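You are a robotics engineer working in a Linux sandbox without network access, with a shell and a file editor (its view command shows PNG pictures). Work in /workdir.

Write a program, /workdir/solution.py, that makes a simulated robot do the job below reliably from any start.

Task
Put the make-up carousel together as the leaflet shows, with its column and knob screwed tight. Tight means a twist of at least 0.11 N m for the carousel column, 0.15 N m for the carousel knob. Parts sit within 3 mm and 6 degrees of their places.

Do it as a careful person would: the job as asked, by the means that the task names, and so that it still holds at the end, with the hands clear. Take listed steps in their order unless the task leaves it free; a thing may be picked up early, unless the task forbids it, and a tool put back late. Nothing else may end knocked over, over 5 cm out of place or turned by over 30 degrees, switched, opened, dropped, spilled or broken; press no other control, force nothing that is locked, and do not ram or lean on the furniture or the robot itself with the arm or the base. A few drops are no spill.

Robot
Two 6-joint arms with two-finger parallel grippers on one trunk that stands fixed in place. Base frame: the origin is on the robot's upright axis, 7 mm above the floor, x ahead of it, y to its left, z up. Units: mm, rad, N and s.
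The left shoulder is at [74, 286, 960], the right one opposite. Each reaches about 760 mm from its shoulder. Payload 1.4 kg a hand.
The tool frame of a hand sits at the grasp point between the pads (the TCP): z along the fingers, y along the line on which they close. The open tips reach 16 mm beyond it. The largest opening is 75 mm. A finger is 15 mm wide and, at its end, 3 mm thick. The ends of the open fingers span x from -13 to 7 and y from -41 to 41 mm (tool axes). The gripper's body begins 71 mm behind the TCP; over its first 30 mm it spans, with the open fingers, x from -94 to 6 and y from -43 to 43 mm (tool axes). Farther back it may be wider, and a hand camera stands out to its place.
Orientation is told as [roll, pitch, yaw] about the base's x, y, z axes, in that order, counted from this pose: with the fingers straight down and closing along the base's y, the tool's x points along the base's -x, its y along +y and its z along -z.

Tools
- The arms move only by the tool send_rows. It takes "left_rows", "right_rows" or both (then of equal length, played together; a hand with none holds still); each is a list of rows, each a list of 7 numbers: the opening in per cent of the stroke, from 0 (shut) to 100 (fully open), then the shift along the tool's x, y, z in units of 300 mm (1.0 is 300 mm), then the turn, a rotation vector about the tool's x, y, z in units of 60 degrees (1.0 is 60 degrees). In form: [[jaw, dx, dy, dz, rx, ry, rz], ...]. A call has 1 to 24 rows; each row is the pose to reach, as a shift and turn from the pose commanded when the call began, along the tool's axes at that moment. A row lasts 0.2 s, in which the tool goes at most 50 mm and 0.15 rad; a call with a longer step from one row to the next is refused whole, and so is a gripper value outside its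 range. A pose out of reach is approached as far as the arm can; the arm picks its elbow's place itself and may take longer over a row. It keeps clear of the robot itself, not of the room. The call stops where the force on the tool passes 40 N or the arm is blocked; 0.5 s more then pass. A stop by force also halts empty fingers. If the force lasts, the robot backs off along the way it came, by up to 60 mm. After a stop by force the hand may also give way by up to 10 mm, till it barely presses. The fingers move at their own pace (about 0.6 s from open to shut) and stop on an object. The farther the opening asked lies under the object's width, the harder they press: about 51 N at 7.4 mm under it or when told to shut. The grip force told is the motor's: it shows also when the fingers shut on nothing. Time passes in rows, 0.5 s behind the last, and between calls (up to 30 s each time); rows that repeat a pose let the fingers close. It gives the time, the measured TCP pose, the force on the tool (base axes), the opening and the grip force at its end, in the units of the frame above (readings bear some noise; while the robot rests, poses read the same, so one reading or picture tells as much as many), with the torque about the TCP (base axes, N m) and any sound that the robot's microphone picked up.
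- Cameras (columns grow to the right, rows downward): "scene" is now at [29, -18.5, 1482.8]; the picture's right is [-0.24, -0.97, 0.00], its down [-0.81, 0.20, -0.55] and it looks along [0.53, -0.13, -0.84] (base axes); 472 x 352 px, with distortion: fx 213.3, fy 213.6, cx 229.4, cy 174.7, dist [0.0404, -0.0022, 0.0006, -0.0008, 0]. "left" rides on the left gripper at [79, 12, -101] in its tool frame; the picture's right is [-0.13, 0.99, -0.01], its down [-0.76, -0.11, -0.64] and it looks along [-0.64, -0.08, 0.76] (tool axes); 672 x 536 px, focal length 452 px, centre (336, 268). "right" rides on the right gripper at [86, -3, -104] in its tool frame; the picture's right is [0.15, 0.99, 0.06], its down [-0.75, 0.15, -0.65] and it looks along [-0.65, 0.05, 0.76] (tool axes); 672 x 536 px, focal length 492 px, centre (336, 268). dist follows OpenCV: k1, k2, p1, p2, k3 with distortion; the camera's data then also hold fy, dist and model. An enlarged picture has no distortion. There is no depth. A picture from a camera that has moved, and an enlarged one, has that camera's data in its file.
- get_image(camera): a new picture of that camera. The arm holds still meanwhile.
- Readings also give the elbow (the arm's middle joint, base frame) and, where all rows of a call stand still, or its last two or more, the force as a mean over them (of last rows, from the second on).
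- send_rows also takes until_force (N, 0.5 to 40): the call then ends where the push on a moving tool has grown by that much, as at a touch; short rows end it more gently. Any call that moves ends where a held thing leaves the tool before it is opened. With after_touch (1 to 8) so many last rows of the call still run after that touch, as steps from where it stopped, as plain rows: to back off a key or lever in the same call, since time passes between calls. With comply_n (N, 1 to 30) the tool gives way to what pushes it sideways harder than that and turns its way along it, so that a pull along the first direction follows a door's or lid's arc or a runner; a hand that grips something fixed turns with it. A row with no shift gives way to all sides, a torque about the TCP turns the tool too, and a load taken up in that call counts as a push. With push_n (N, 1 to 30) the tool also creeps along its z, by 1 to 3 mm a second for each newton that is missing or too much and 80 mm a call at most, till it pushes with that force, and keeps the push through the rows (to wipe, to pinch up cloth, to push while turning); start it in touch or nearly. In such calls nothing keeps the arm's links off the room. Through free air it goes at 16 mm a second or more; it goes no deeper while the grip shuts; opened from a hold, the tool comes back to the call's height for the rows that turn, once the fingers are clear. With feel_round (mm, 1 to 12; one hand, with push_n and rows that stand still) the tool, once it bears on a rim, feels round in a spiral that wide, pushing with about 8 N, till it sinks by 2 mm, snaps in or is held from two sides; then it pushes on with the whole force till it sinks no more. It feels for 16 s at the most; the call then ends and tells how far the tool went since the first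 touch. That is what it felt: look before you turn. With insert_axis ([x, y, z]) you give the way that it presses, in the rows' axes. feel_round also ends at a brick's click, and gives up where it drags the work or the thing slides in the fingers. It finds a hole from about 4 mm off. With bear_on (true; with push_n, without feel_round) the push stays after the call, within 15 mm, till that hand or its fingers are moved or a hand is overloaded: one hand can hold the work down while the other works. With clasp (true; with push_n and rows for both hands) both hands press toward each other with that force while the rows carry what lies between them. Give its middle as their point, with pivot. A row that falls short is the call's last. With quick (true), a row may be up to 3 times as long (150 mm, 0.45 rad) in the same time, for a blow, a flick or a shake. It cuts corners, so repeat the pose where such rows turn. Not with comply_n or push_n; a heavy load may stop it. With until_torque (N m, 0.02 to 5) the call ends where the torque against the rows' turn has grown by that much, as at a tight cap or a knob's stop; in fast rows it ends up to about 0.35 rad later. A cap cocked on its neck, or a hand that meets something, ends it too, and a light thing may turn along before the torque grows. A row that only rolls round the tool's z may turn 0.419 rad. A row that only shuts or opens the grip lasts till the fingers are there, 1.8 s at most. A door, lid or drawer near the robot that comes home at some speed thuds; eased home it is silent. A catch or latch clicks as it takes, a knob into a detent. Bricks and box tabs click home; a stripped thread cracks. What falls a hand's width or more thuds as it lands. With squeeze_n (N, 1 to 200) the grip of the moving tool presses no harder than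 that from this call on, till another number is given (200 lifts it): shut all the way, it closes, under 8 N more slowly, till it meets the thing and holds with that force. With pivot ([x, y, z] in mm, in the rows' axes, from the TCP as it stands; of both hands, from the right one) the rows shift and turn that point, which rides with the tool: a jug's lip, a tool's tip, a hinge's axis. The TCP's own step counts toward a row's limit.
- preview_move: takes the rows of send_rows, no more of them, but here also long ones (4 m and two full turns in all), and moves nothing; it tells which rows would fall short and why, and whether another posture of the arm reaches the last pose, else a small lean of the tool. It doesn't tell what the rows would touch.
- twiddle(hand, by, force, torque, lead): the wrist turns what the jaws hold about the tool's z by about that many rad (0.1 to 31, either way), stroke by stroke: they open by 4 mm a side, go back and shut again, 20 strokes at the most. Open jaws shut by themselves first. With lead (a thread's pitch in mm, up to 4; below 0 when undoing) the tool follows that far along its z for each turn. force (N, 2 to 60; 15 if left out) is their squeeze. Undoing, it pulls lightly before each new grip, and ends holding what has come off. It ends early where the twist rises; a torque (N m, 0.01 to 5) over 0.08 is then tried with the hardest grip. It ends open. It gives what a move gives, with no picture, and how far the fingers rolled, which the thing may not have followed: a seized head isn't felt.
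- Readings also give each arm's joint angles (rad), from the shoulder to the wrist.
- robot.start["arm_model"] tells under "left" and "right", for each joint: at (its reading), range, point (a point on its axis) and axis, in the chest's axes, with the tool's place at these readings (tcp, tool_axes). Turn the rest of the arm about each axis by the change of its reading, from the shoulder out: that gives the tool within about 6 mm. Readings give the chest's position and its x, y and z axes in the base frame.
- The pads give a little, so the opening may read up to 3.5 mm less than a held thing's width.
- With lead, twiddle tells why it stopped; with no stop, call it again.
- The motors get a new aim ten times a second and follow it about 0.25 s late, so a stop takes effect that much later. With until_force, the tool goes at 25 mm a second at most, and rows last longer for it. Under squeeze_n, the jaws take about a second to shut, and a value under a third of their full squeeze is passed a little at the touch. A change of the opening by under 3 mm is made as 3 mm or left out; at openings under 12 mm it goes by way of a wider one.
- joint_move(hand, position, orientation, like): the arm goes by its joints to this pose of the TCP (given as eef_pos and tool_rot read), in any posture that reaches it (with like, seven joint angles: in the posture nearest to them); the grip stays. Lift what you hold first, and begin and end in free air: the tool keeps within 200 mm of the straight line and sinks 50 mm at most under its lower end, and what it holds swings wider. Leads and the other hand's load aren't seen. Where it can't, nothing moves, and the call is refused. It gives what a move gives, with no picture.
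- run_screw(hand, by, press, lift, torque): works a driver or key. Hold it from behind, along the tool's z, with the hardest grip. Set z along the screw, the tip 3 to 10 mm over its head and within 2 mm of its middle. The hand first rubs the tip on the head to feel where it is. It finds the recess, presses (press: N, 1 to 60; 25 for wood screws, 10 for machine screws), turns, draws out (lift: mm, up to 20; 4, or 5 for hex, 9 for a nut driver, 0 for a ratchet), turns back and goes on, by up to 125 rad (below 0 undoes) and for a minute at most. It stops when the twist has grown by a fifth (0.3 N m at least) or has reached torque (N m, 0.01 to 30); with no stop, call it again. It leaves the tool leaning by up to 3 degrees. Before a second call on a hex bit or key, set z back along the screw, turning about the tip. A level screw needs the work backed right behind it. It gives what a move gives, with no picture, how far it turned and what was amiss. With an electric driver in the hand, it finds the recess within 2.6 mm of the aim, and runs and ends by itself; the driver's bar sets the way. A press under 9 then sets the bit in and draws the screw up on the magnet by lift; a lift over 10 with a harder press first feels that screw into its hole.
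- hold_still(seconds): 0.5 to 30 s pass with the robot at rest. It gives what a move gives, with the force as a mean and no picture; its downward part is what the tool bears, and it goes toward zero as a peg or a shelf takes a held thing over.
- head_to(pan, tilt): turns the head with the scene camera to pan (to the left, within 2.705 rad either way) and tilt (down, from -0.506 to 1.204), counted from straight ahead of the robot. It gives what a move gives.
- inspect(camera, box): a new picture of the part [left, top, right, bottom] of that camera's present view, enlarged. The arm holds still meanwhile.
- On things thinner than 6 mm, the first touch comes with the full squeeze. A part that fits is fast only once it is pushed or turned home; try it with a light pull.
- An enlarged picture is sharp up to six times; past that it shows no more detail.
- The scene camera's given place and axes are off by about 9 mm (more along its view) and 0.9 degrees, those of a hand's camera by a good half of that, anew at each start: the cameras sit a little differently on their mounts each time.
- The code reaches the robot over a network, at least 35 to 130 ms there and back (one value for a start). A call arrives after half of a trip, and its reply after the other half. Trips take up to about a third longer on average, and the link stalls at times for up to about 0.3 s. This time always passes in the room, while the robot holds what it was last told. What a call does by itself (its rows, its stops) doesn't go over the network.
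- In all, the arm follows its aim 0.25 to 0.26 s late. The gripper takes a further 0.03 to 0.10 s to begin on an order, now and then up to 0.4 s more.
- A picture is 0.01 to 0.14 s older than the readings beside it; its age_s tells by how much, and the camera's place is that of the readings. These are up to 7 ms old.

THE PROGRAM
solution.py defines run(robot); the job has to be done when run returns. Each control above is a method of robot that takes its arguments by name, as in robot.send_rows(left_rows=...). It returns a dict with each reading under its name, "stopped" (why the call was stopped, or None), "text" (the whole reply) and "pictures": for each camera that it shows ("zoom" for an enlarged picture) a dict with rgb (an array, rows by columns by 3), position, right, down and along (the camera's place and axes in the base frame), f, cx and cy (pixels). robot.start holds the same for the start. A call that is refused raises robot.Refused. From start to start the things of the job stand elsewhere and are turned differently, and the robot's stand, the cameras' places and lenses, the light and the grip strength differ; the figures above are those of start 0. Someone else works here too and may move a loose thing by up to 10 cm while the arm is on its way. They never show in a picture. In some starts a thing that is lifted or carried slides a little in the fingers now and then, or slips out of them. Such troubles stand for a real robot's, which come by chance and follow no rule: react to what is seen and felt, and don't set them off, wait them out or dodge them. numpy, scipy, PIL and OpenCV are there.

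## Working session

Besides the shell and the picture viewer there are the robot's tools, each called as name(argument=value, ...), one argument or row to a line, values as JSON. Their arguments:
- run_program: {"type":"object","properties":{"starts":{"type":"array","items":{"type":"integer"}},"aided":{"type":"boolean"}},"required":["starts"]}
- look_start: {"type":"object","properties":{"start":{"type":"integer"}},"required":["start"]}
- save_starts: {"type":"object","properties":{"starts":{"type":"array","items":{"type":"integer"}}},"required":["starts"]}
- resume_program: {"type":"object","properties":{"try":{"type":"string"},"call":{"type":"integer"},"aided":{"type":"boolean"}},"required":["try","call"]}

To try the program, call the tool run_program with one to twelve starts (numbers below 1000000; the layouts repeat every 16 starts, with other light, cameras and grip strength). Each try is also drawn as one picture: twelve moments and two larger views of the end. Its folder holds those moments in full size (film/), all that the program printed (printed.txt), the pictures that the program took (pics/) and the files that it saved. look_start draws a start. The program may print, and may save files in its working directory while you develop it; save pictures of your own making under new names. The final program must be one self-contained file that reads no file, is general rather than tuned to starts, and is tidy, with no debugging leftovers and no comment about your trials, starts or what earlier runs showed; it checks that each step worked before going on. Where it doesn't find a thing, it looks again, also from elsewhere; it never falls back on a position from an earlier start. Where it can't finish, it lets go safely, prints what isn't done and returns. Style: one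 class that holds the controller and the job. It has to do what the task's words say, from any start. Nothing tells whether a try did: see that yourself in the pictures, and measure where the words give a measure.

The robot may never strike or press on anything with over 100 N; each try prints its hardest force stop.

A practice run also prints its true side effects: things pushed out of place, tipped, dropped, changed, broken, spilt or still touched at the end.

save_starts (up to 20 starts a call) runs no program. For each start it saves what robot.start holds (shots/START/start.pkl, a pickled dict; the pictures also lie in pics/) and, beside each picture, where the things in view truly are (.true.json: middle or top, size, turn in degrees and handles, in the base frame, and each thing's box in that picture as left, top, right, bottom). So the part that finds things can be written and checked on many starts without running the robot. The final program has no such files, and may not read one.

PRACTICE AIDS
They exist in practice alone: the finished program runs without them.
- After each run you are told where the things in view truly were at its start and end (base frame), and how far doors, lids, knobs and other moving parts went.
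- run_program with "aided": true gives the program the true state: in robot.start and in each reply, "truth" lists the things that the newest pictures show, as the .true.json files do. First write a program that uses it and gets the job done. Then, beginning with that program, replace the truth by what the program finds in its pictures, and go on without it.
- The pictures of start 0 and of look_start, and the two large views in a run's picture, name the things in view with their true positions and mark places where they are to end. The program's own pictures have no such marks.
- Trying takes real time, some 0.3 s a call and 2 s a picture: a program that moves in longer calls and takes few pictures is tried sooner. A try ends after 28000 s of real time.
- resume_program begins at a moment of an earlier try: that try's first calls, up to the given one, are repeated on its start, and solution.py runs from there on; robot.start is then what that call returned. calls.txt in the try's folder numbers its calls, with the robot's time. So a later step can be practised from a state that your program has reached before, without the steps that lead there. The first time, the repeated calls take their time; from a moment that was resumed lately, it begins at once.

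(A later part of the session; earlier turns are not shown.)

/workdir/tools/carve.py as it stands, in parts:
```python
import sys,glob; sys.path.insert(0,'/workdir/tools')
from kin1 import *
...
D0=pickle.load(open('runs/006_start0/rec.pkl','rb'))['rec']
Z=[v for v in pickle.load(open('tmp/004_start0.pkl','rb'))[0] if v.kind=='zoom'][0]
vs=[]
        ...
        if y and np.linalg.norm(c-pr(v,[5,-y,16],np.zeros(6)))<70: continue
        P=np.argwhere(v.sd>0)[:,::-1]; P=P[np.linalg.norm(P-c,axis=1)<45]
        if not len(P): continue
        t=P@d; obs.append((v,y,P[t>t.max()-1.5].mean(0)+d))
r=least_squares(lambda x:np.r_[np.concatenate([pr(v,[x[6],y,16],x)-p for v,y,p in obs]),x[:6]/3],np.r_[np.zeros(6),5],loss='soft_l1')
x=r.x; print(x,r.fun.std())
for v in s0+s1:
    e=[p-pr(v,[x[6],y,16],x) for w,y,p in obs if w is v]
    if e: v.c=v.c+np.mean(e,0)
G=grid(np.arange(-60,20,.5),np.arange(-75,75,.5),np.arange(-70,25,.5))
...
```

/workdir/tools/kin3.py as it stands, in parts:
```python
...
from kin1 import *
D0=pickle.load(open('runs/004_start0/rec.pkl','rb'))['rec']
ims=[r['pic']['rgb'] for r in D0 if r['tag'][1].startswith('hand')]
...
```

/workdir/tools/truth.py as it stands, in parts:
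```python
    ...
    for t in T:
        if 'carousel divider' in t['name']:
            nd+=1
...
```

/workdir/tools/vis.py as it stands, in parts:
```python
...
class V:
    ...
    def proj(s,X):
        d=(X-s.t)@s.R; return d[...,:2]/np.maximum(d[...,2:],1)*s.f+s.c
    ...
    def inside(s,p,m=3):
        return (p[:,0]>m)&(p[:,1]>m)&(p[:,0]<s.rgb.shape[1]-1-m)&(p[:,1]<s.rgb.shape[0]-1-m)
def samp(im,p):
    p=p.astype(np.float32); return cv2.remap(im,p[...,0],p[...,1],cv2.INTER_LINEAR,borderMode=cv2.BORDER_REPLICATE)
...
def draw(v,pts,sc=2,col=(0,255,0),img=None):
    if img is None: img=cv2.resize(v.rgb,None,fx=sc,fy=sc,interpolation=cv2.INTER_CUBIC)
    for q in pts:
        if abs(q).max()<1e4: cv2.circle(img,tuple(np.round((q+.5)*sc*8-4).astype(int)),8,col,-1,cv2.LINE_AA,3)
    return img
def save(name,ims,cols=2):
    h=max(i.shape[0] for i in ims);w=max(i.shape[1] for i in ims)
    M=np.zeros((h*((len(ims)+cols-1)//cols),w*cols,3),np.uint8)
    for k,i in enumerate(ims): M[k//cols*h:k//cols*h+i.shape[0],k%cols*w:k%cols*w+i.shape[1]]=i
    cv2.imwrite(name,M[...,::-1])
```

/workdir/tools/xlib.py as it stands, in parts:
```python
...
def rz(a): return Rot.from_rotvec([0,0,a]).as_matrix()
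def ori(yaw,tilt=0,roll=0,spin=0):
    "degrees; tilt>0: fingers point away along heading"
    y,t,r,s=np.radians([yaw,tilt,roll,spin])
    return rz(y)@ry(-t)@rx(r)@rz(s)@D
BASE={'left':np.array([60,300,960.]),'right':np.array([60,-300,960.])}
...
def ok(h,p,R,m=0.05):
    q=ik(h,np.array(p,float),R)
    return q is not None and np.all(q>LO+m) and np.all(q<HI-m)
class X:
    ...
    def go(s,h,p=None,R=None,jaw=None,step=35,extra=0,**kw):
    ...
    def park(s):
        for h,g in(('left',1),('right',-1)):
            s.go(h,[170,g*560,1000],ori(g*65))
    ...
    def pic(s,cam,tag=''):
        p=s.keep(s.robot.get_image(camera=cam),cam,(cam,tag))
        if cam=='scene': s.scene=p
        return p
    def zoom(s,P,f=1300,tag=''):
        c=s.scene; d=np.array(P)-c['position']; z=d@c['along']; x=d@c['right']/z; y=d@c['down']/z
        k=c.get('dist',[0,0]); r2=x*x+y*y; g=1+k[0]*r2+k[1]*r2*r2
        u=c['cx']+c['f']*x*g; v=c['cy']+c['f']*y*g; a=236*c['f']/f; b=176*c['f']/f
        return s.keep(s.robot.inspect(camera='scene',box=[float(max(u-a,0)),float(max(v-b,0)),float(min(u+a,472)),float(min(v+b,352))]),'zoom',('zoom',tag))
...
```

View /workdir/tmp/a.png

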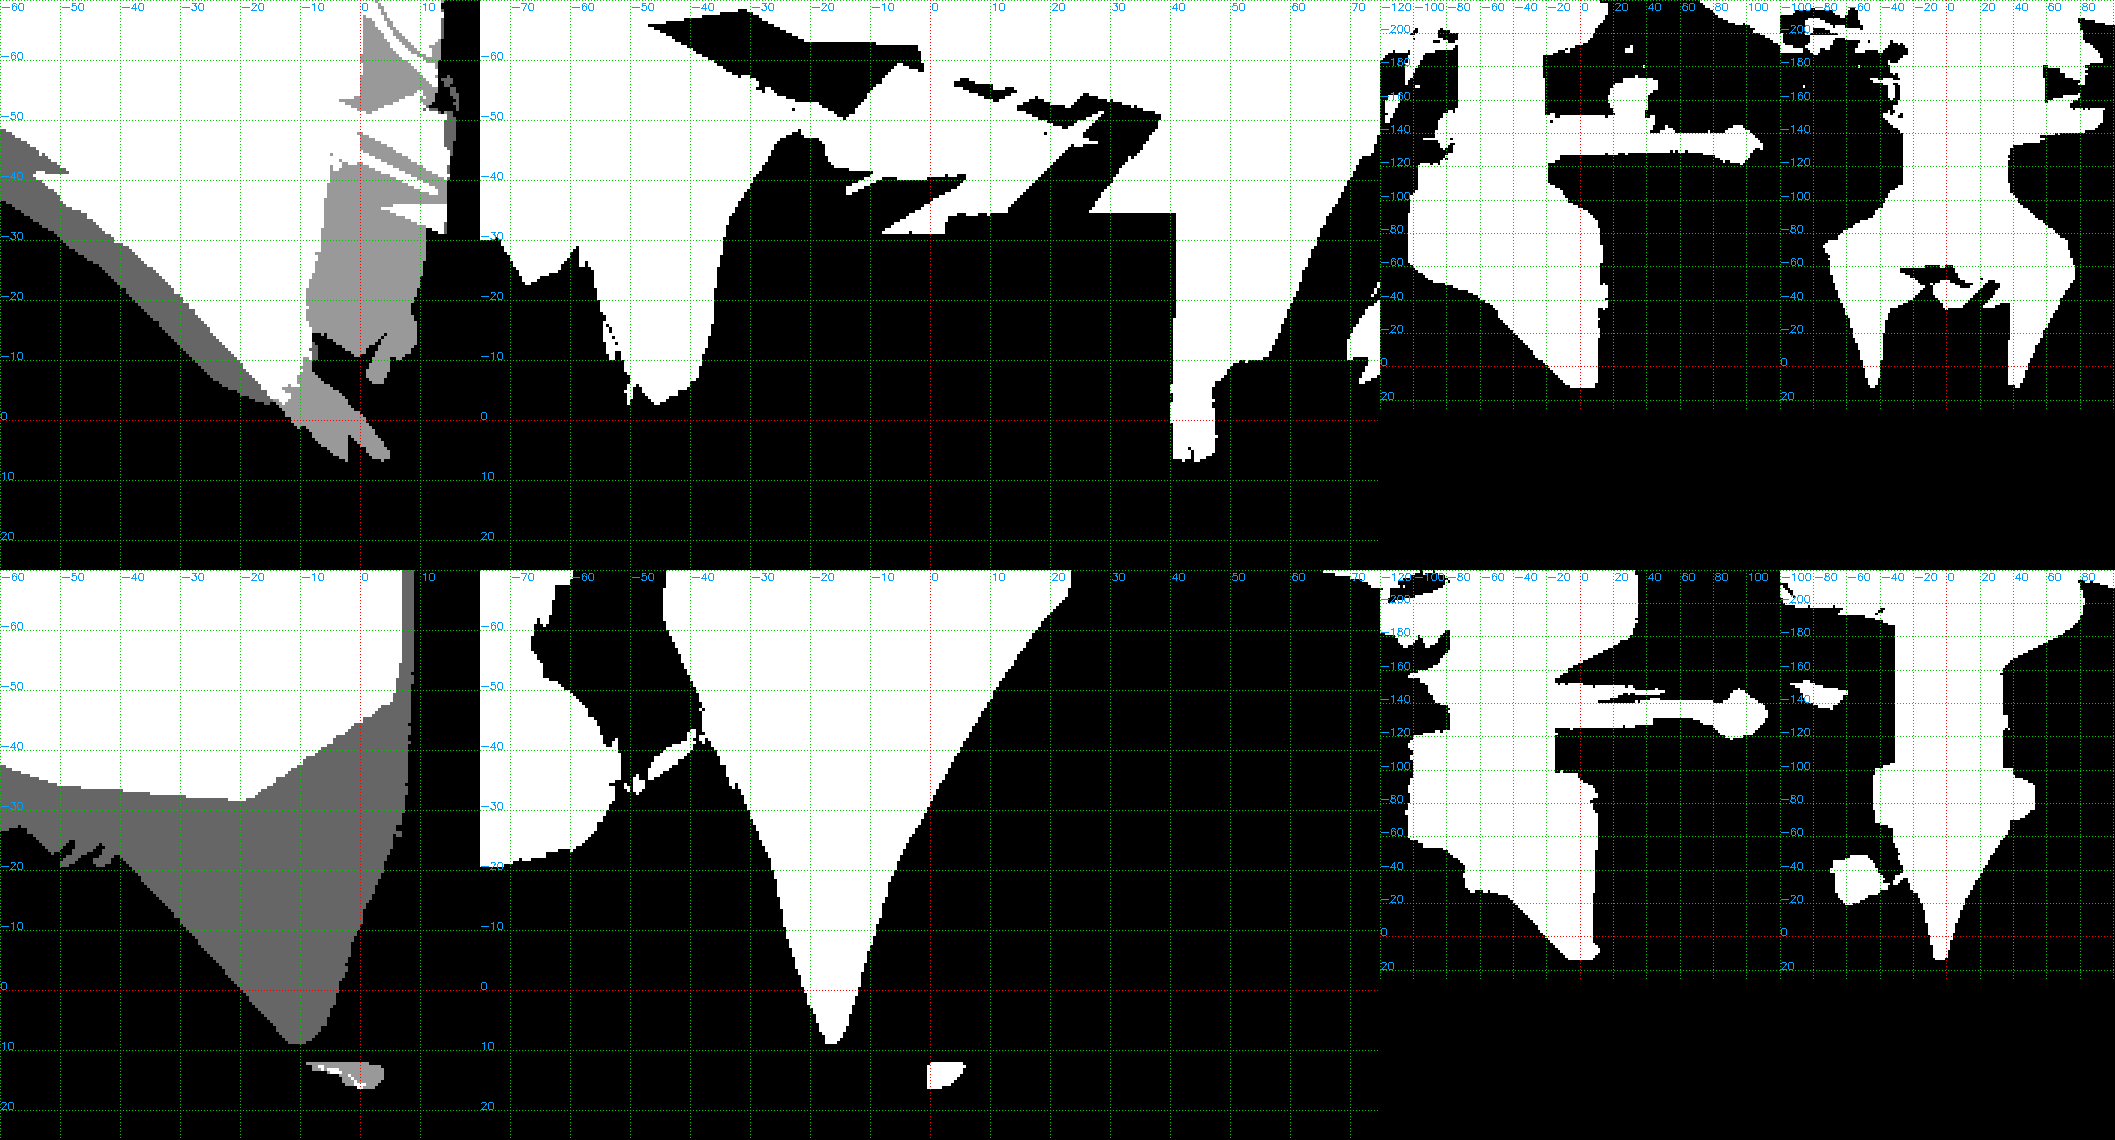

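```bash
cd /workdir; python3 - <<'E'
s=open('tools/carve.py').read()
s=s.replace("P=np.argwhere(v.sd>0)[:,::-1]","n,L,st,_=cv2.connectedComponentsWithStats((v.im[...,0]<125).astype(np.uint8)); P=np.argwhere((st[L,4]>2500)&(L>0))[:,::-1]")
s=s.replace("x[:6]/3],np.r_[np.zeros(6),5],loss='soft_l1')","x[:6]/5],np.r_[np.zeros(6),3],loss='cauchy',f_scale=3)")
s=s.replace("    if e: v.c=v.c+np.mean(e,0)","    e=[a for a in e if np.linalg.norm(a)<6]\n    if e: v.c=v.c+np.mean(e,0)*.3")
s=s.replace("r.fun.std()","np.median(abs(r.fun))")
open('tools/carve.py','w').write(s)
E
python3 tools/carve.py
```

```text
[-1.34  1.56 -3.96  1.96 -0.97  1.34 -0.69] 2.2126650259138003
```

View /workdir/tmp/a.png

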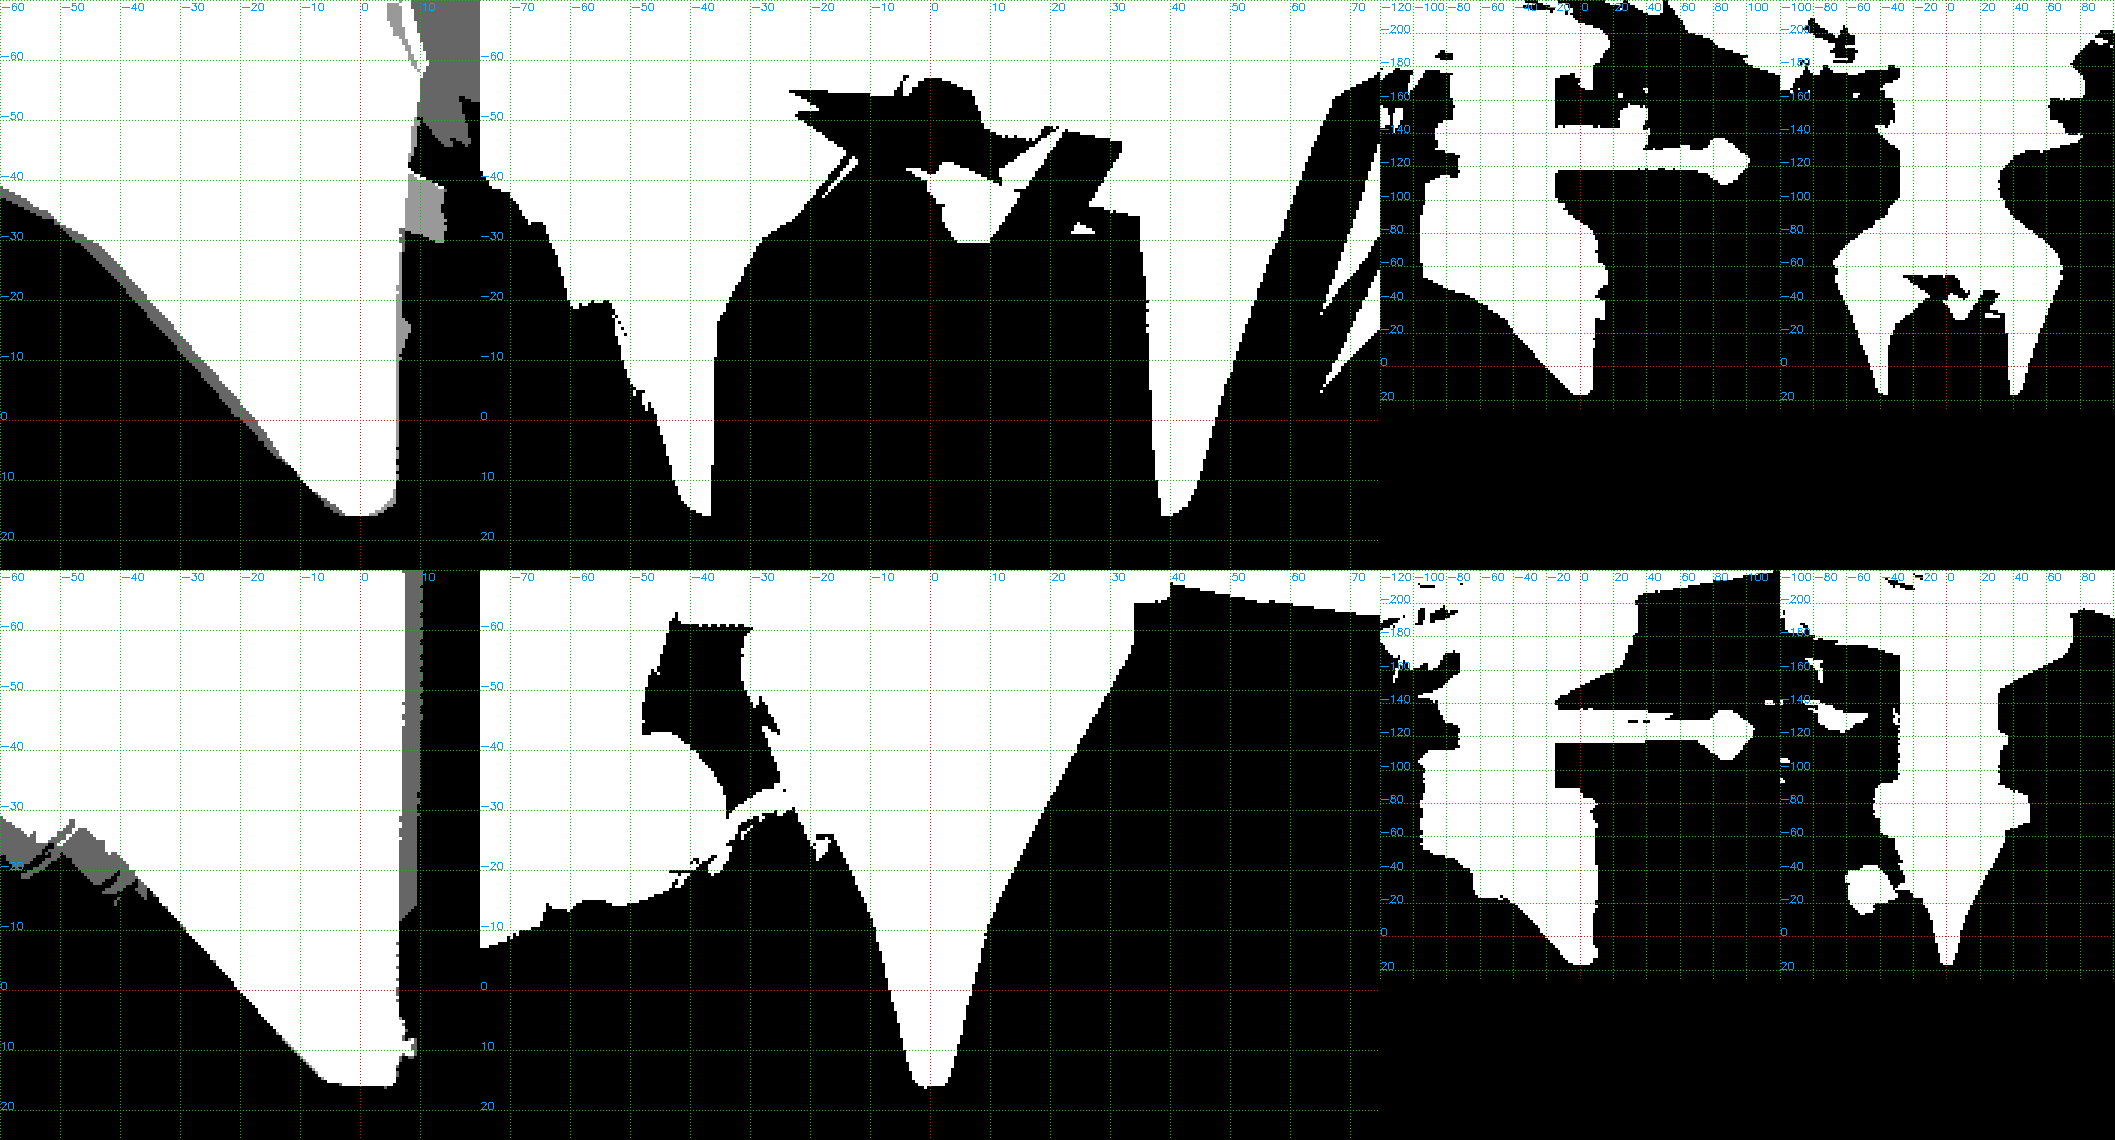

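```bash
cd /workdir
cat > tools/geo4.py <<'E'
import sys; sys.path.insert(0,'/workdir/tools')
from vis import *
from xlib import *
D0=pickle.load(open('runs/004_start0/rec.pkl','rb'))['rec']
views,O,objs=pickle.load(open('tmp/004_start0.pkl','rb')); s=1.069
T={t['name']:t for t in D0[0]['truth'][::-1]}
def emap(o,pts,far=420):
    S=0
    for v in views:
        if np.linalg.norm(v.t-o)>far and v.kind!='zoom' or not v.inside(v.proj(o[None]),20)[0] or v.rms>.3: continue
        if v.kind!='zoom' and np.linalg.eigvalsh(v.H)[0]<2: continue
        im=v.rgb.astype(np.float32); g=np.sqrt((cv2.Sobel(im,-1,1,0)**2+cv2.Sobel(im,-1,0,1)**2).sum(2))/8; g=g/(g+30)
        for P in pts(v): S=S+samp(g,v.proj(P))
    return (S-S.min())/(S.max()-S.min())
def show(S,x0,y0,res=.1):
    im=np.repeat((S*255).astype(np.uint8)[...,None],3,2)
    for a in range(-300,300,10):
        i=int(round((a-x0)/res)); j=int(round((a-y0)/res))
        if 0<=i<im.shape[1]: im[::5,i]=(0,200,0); cv2.putText(im,str(a),(i+1,10),0,.4,(255,255,0))
        if 0<=j<im.shape[0]: im[j,::5]=(0,200,0); cv2.putText(im,str(a),(0,j-1),0,.4,(255,255,0))
    return im
ims=[]
for nm,L in(('carousel column',108),('carousel knob',41.5)):
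    t=T[nm]; c=np.array(t['centre']); y=np.radians(t['yaw']); a=np.array([np.cos(y),np.sin(y),0])
    z,r=np.meshgrid(np.arange(-5,L+5,.1),np.arange(-19,19,.1))
    def pts(v):
        d=v.t-c; d-=a*(a@d); L2=np.linalg.norm(d); d/=L2; n=np.cross(a,d)
        return [c+s*((z-L/2)[...,None]*a+r[...,None]*n+(r*r/L2)[...,None]*d)]
    ims.append(show(emap(c,pts),-5,-19))
row1=np.hstack(ims)
o=[o for o,t in zip(O,objs) if t['name'].startswith('lower')][0]; y0=np.radians(135)
row2=[]
for x0,x1,zz in((15,35,28),(78,98,28)):
    x,y=np.meshgrid(np.arange(x0,x1,.1),np.arange(-19,19,.1))
    row2.append(show(emap(o,lambda v:[o+s*np.stack([x,y,0*x+zz],-1)@rz(y0+k*np.pi/3).T for k in range(6)]),x0,-19))
for xx in(27.5,83.5):
    y,z=np.meshgrid(np.arange(-12,12,.1),np.arange(0,38,.1))
    row2.append(show(emap(o,lambda v:[o+s*np.stack([0*y+xx,y,z],-1)@rz(y0+k*np.pi/3).T for k in range(6) if (rz(y0+k*np.pi/3)[:2,0]@(v.t-o)[:2])*(50-xx)>0]),-12,0))
o=[o for o,t in zip(O,objs) if t['name'].startswith('upper')][0]; y0=np.radians(-130)
x,y=np.meshgrid(np.arange(0,78,.1),np.arange(-8,30,.1))
row2.append(show(emap(o,lambda v:[o+s*np.stack([x,y,0*x+12],-1)@rz(y0+k*np.pi/1.5).T for k in range(3)]),0,-8))
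row3=[]
r,z=np.meshgrid(np.arange(10,35,.1),np.arange(-2,56,.1))
row3.append(show(emap(o,lambda v:[o+s*np.stack([46+r*np.cos(a),r*np.sin(a),z],-1)@rz(y0+k*np.pi/1.5).T for k in range(3) for a in np.arange(0,6.2,.5)]),10,-2))
t=T['carousel divider']; c=np.array(t['centre']); x,z=np.meshgrid(np.arange(-40,40,.1),np.arange(-29,29,.1))
row3.append(show(emap(c,lambda v:[c+s*np.stack([x,0*x-1.4,-z],-1)@rz(np.radians(t['yaw'])).T],600),-40,-29))
v=[v for v in views if v.kind=='zoom'][8]
row3.append(cv2.resize(v.rgb[95:275,90:270],(580,580),interpolation=cv2.INTER_CUBIC))
save('tmp/a.png',[np.vstack([np.pad(r,((0,0),(0,1700-r.shape[1]),(0,0))) for r in(row1,np.hstack(row2),np.hstack(row3))])],1)
E
python3 tools/geo4.py
```

```text
(no output)
```

View /workdir/tmp/a.png

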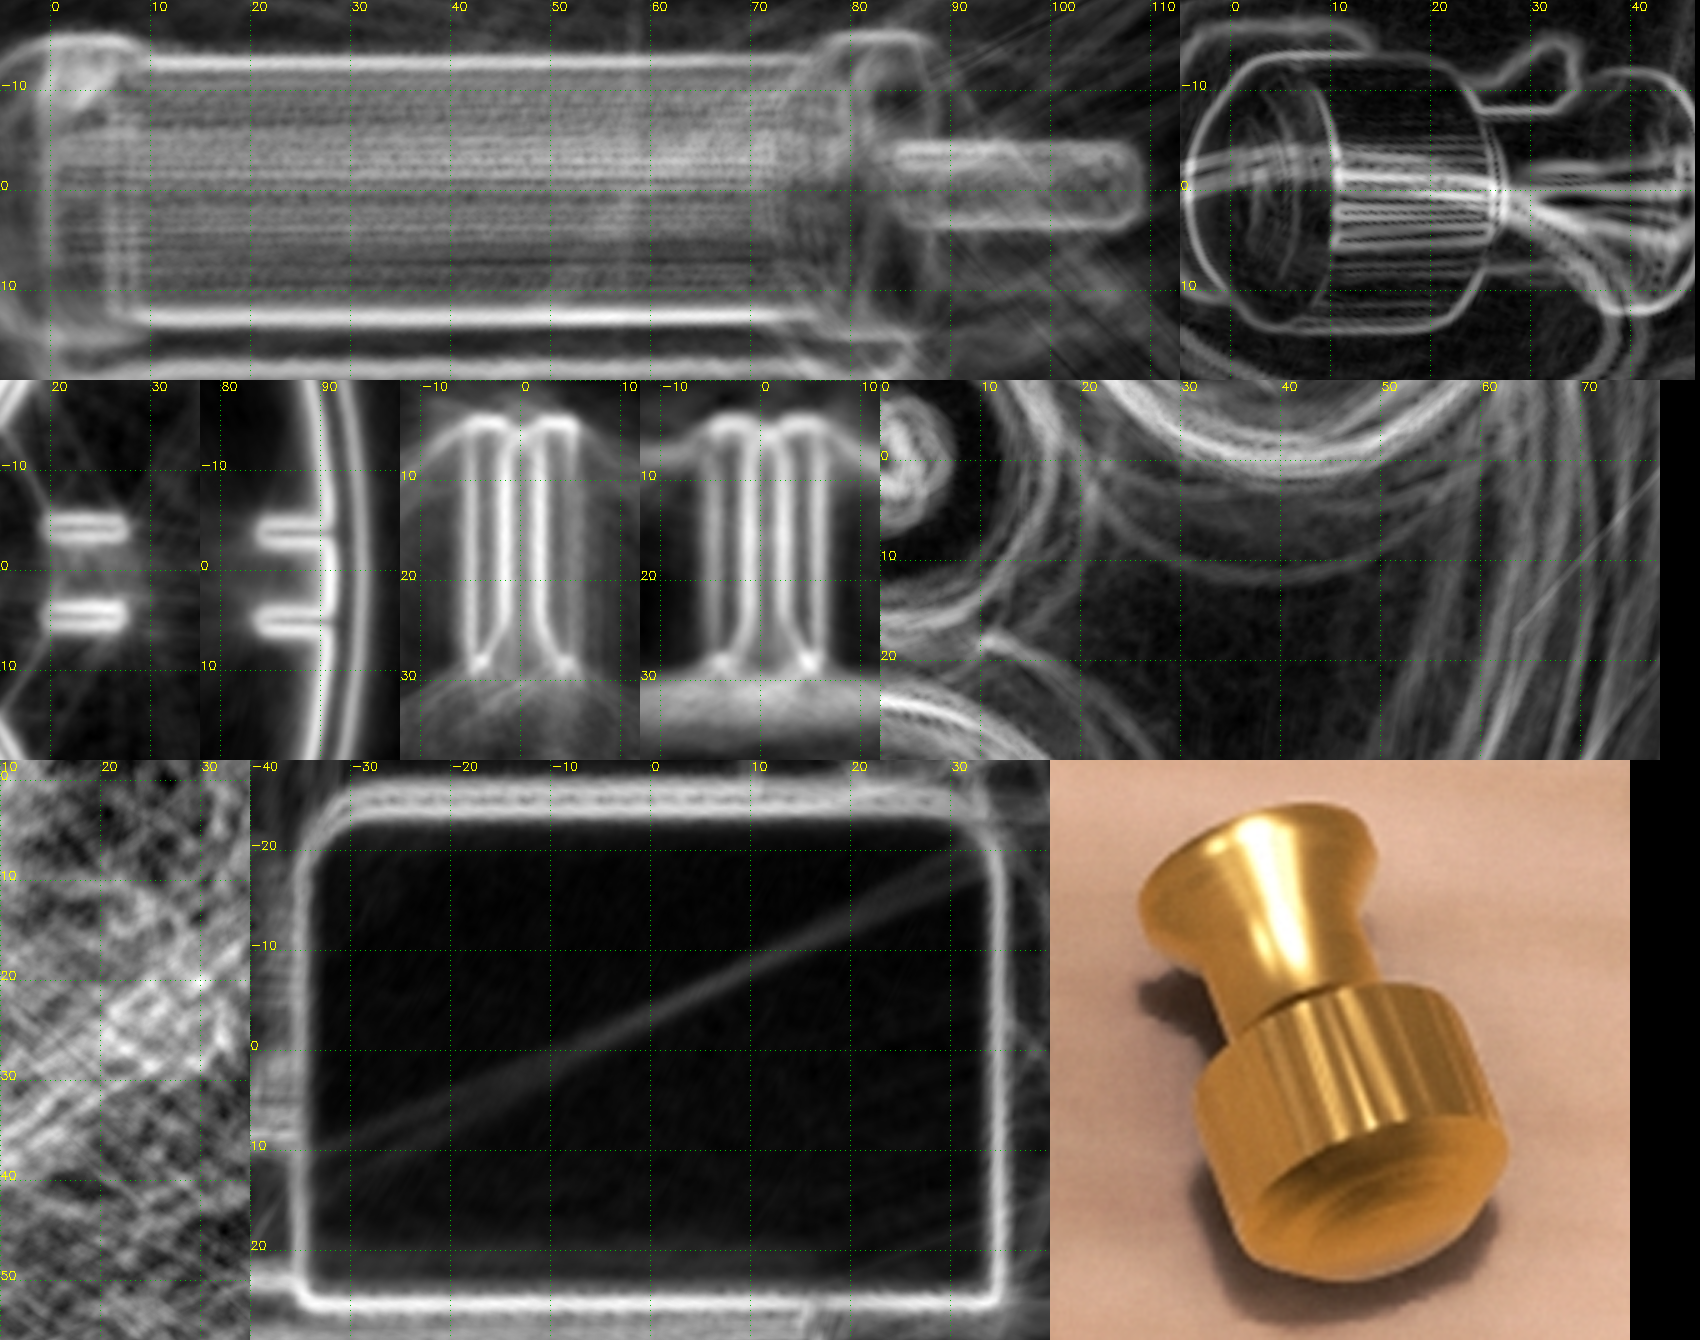

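```bash
cd /workdir
python3 - <<'E'
s=open('/workdir/tools/geo4.py').read()
s=s[:s.index("ims=[]")]+'''
o=[o for o,t in zip(O,objs) if t['name'].startswith('upper')][0]; y0=np.radians(-130+90)
best=0
ims=[]
for d in (44,45,46,47):
    r,z=np.meshgrid(np.arange(12,32,.1),np.arange(-2,22,.1))
    S=emap(o,lambda v:[o+s*np.stack([d+r*np.cos(a),r*np.sin(a),z],-1)@rz(y0+k*np.pi/1.5).T for k in range(3) for a in np.arange(0,6.2,.5)])
    ims.append(show(S,12,-2))
save('tmp/a.png',ims,4)
'''
exec(s)
E
```

```text
(no output)
```

View /workdir/tmp/a.png

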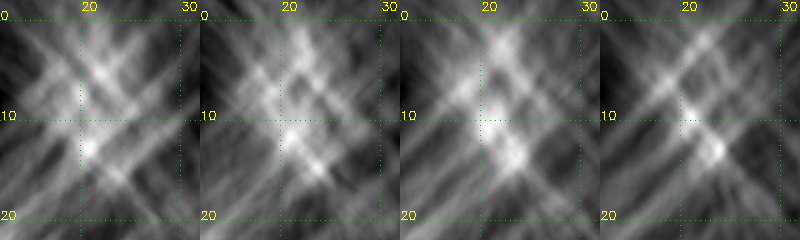

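```bash
cd /workdir; cat > tools/fing1.py <<'E'
import sys; sys.path.insert(0,'/workdir/tools')
from vis import *
from xlib import *
D0=pickle.load(open('runs/006_start0/rec.pkl','rb'))['rec']
def toolview(pic,read,h):
    v=V(pic); p=np.array(read[h+'_eef_pos']);R=Rot.from_euler('xyz',read[h+'_tool_rot']).as_matrix()@D
    v.t=R.T@(v.t-p);v.R=R.T@v.R;v.t0,v.R0=v.t.copy(),v.R.copy(); v.w=read[h+'_grip_width']; return v
if __name__=='__main__':
  ims=[]
  for r in D0:
    if r['tag'][1] in('jaw 100','jaw 40'):
        h=r['tag'][0]; v=toolview(r['pic'],r['read'],h); v.rgb=(255*(v.rgb/255)**.6).astype(np.uint8); im=None
        z=np.arange(16,-52,-4.); t=np.interp(z,[-58,-31,-12,0,16],[33,20,10,7,3]); b=np.interp(z,[-52,-38,-28,0,16],[-92,-60,-45,-20,-6])
        for g in(1,-1):
            for X,c in((np.c_[6+0*z,0*z,z],(0,255,0)),(np.c_[6+0*z,t,z],(255,0,0)),(np.c_[b,0*z,z],(0,255,255))):
                im=draw(v,v.proj((X+[0,v.w/2,0])*[1,g,1]),1.3,c,im)
        ims.append(im[190:])
  save('tmp/a.png',ims)
E
python3 tools/fing1.py
```

```text
(no output)
```

View /workdir/tmp/a.png

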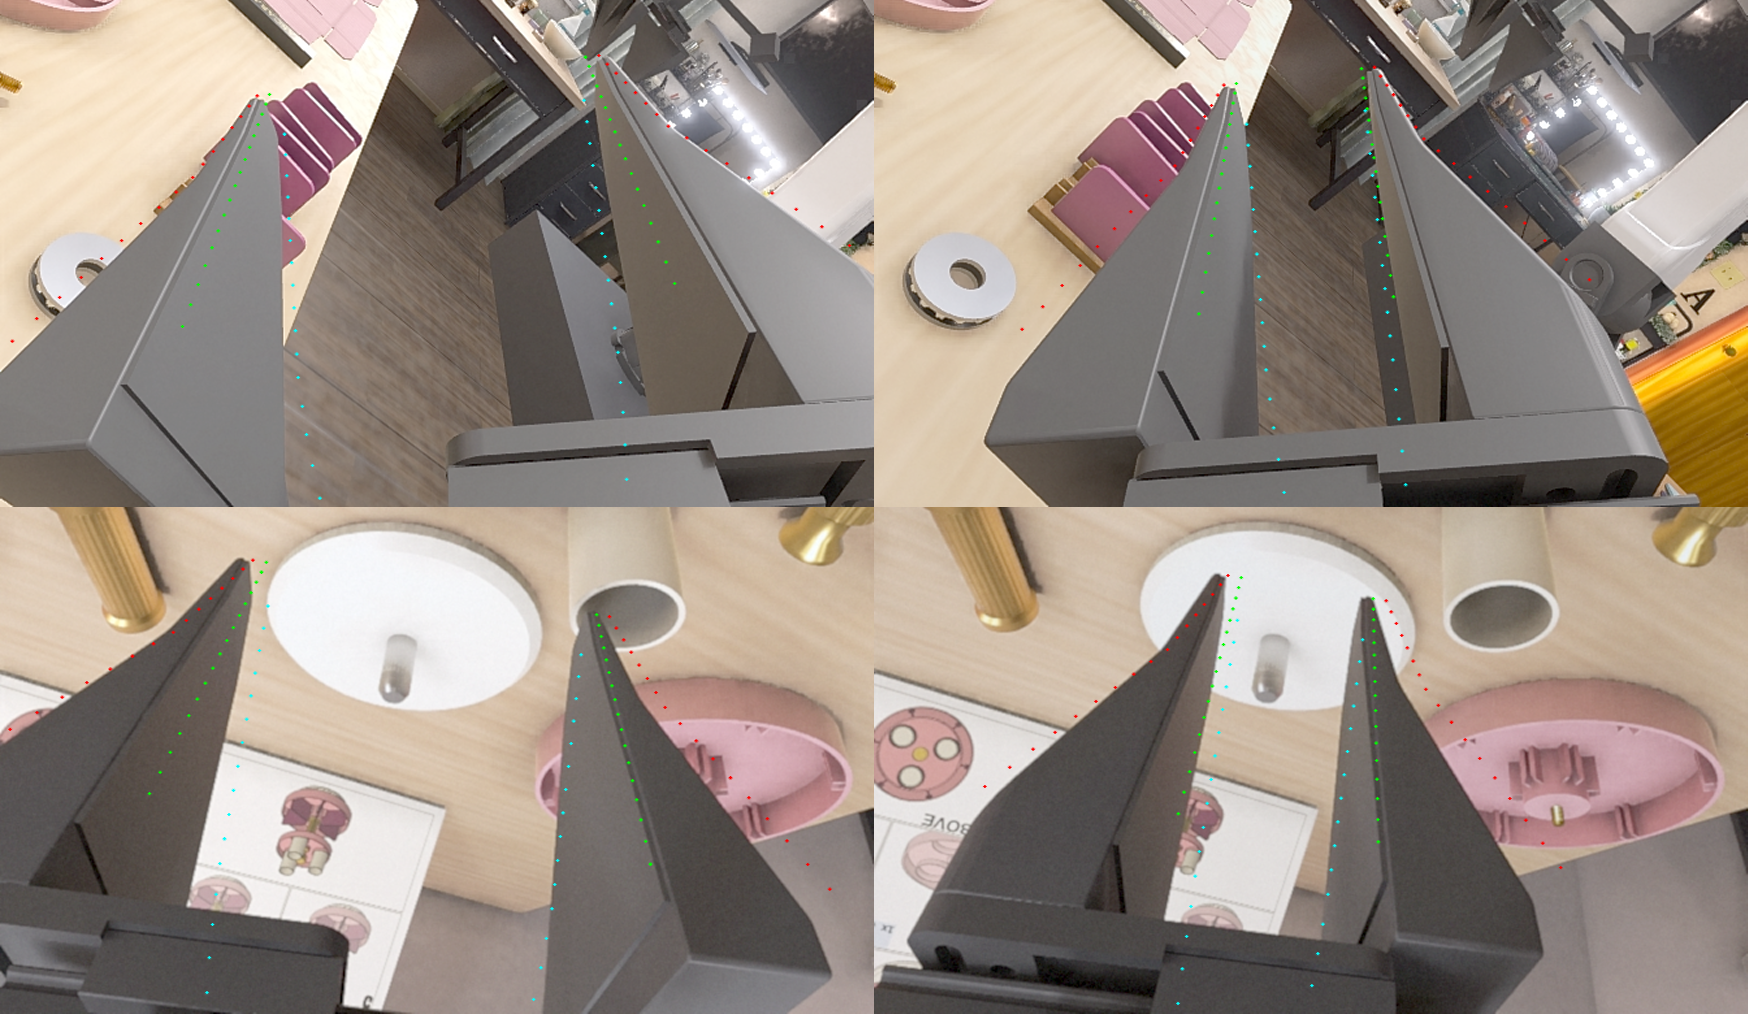

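```bash
cd /workdir; cat > solution.py <<'E'
import sys; sys.path.insert(0,'/workdir/tools')
from xlib import *
def run(robot):
    x=X(robot)
    x.park()
    x.r=robot.head_to(pan=0,tilt=0.97)
    c=x.pic('scene'); T=x.rec[-1]['truth']
    for i in(-1,0,1):
        for j in(-.5,.5):
            x.zoom(c['position']+c['along']+c['right']*i*.52+c['down']*j*.385,850,'tile')
    rng=np.random.default_rng(int(robot.start['pictures']['left']['f']*10))
    big=[t for t in T if t['name'] in('carousel foot','lower carousel tier','upper carousel tier')]
    for h,g in(('left',1),('right',-1)):
        x.go(h,[430,g*170,900],ori(-g*20,0))
        for jaw in(15,50,100):
            x.go(h,jaw=jaw,extra=3); x.pic(h,'jaw %d'%jaw)
        n=0
        while n<22:
            t=big[rng.integers(3)]
            c=np.array(t['centre'])+[*rng.normal(0,15,2),0]
            head=np.degrees(np.arctan2(c[1]-BASE[h][1],c[0]-60))
            R=ori(head+rng.uniform(-40,40),rng.uniform(-10,60),rng.uniform(-25,25),rng.uniform(-110,110)*(rng.random()<.8))
            cam=c-R@np.array([-.4,0,.92])*rng.uniform(250,400)
            p=cam-R@np.array([82,0,-102])
            if p[2]<865 or not ok(h,p,R,.12) or p[0]>640 or p[0]<250: continue
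            x.go(h,p,R,extra=1); n+=1
            x.pic(h,t['name'])
        x.go(h,x.cmd[h][0]*[1,1,0]+[-60,0,960])
        x.park()
    x.save()
E
```

```text
(no output)
```

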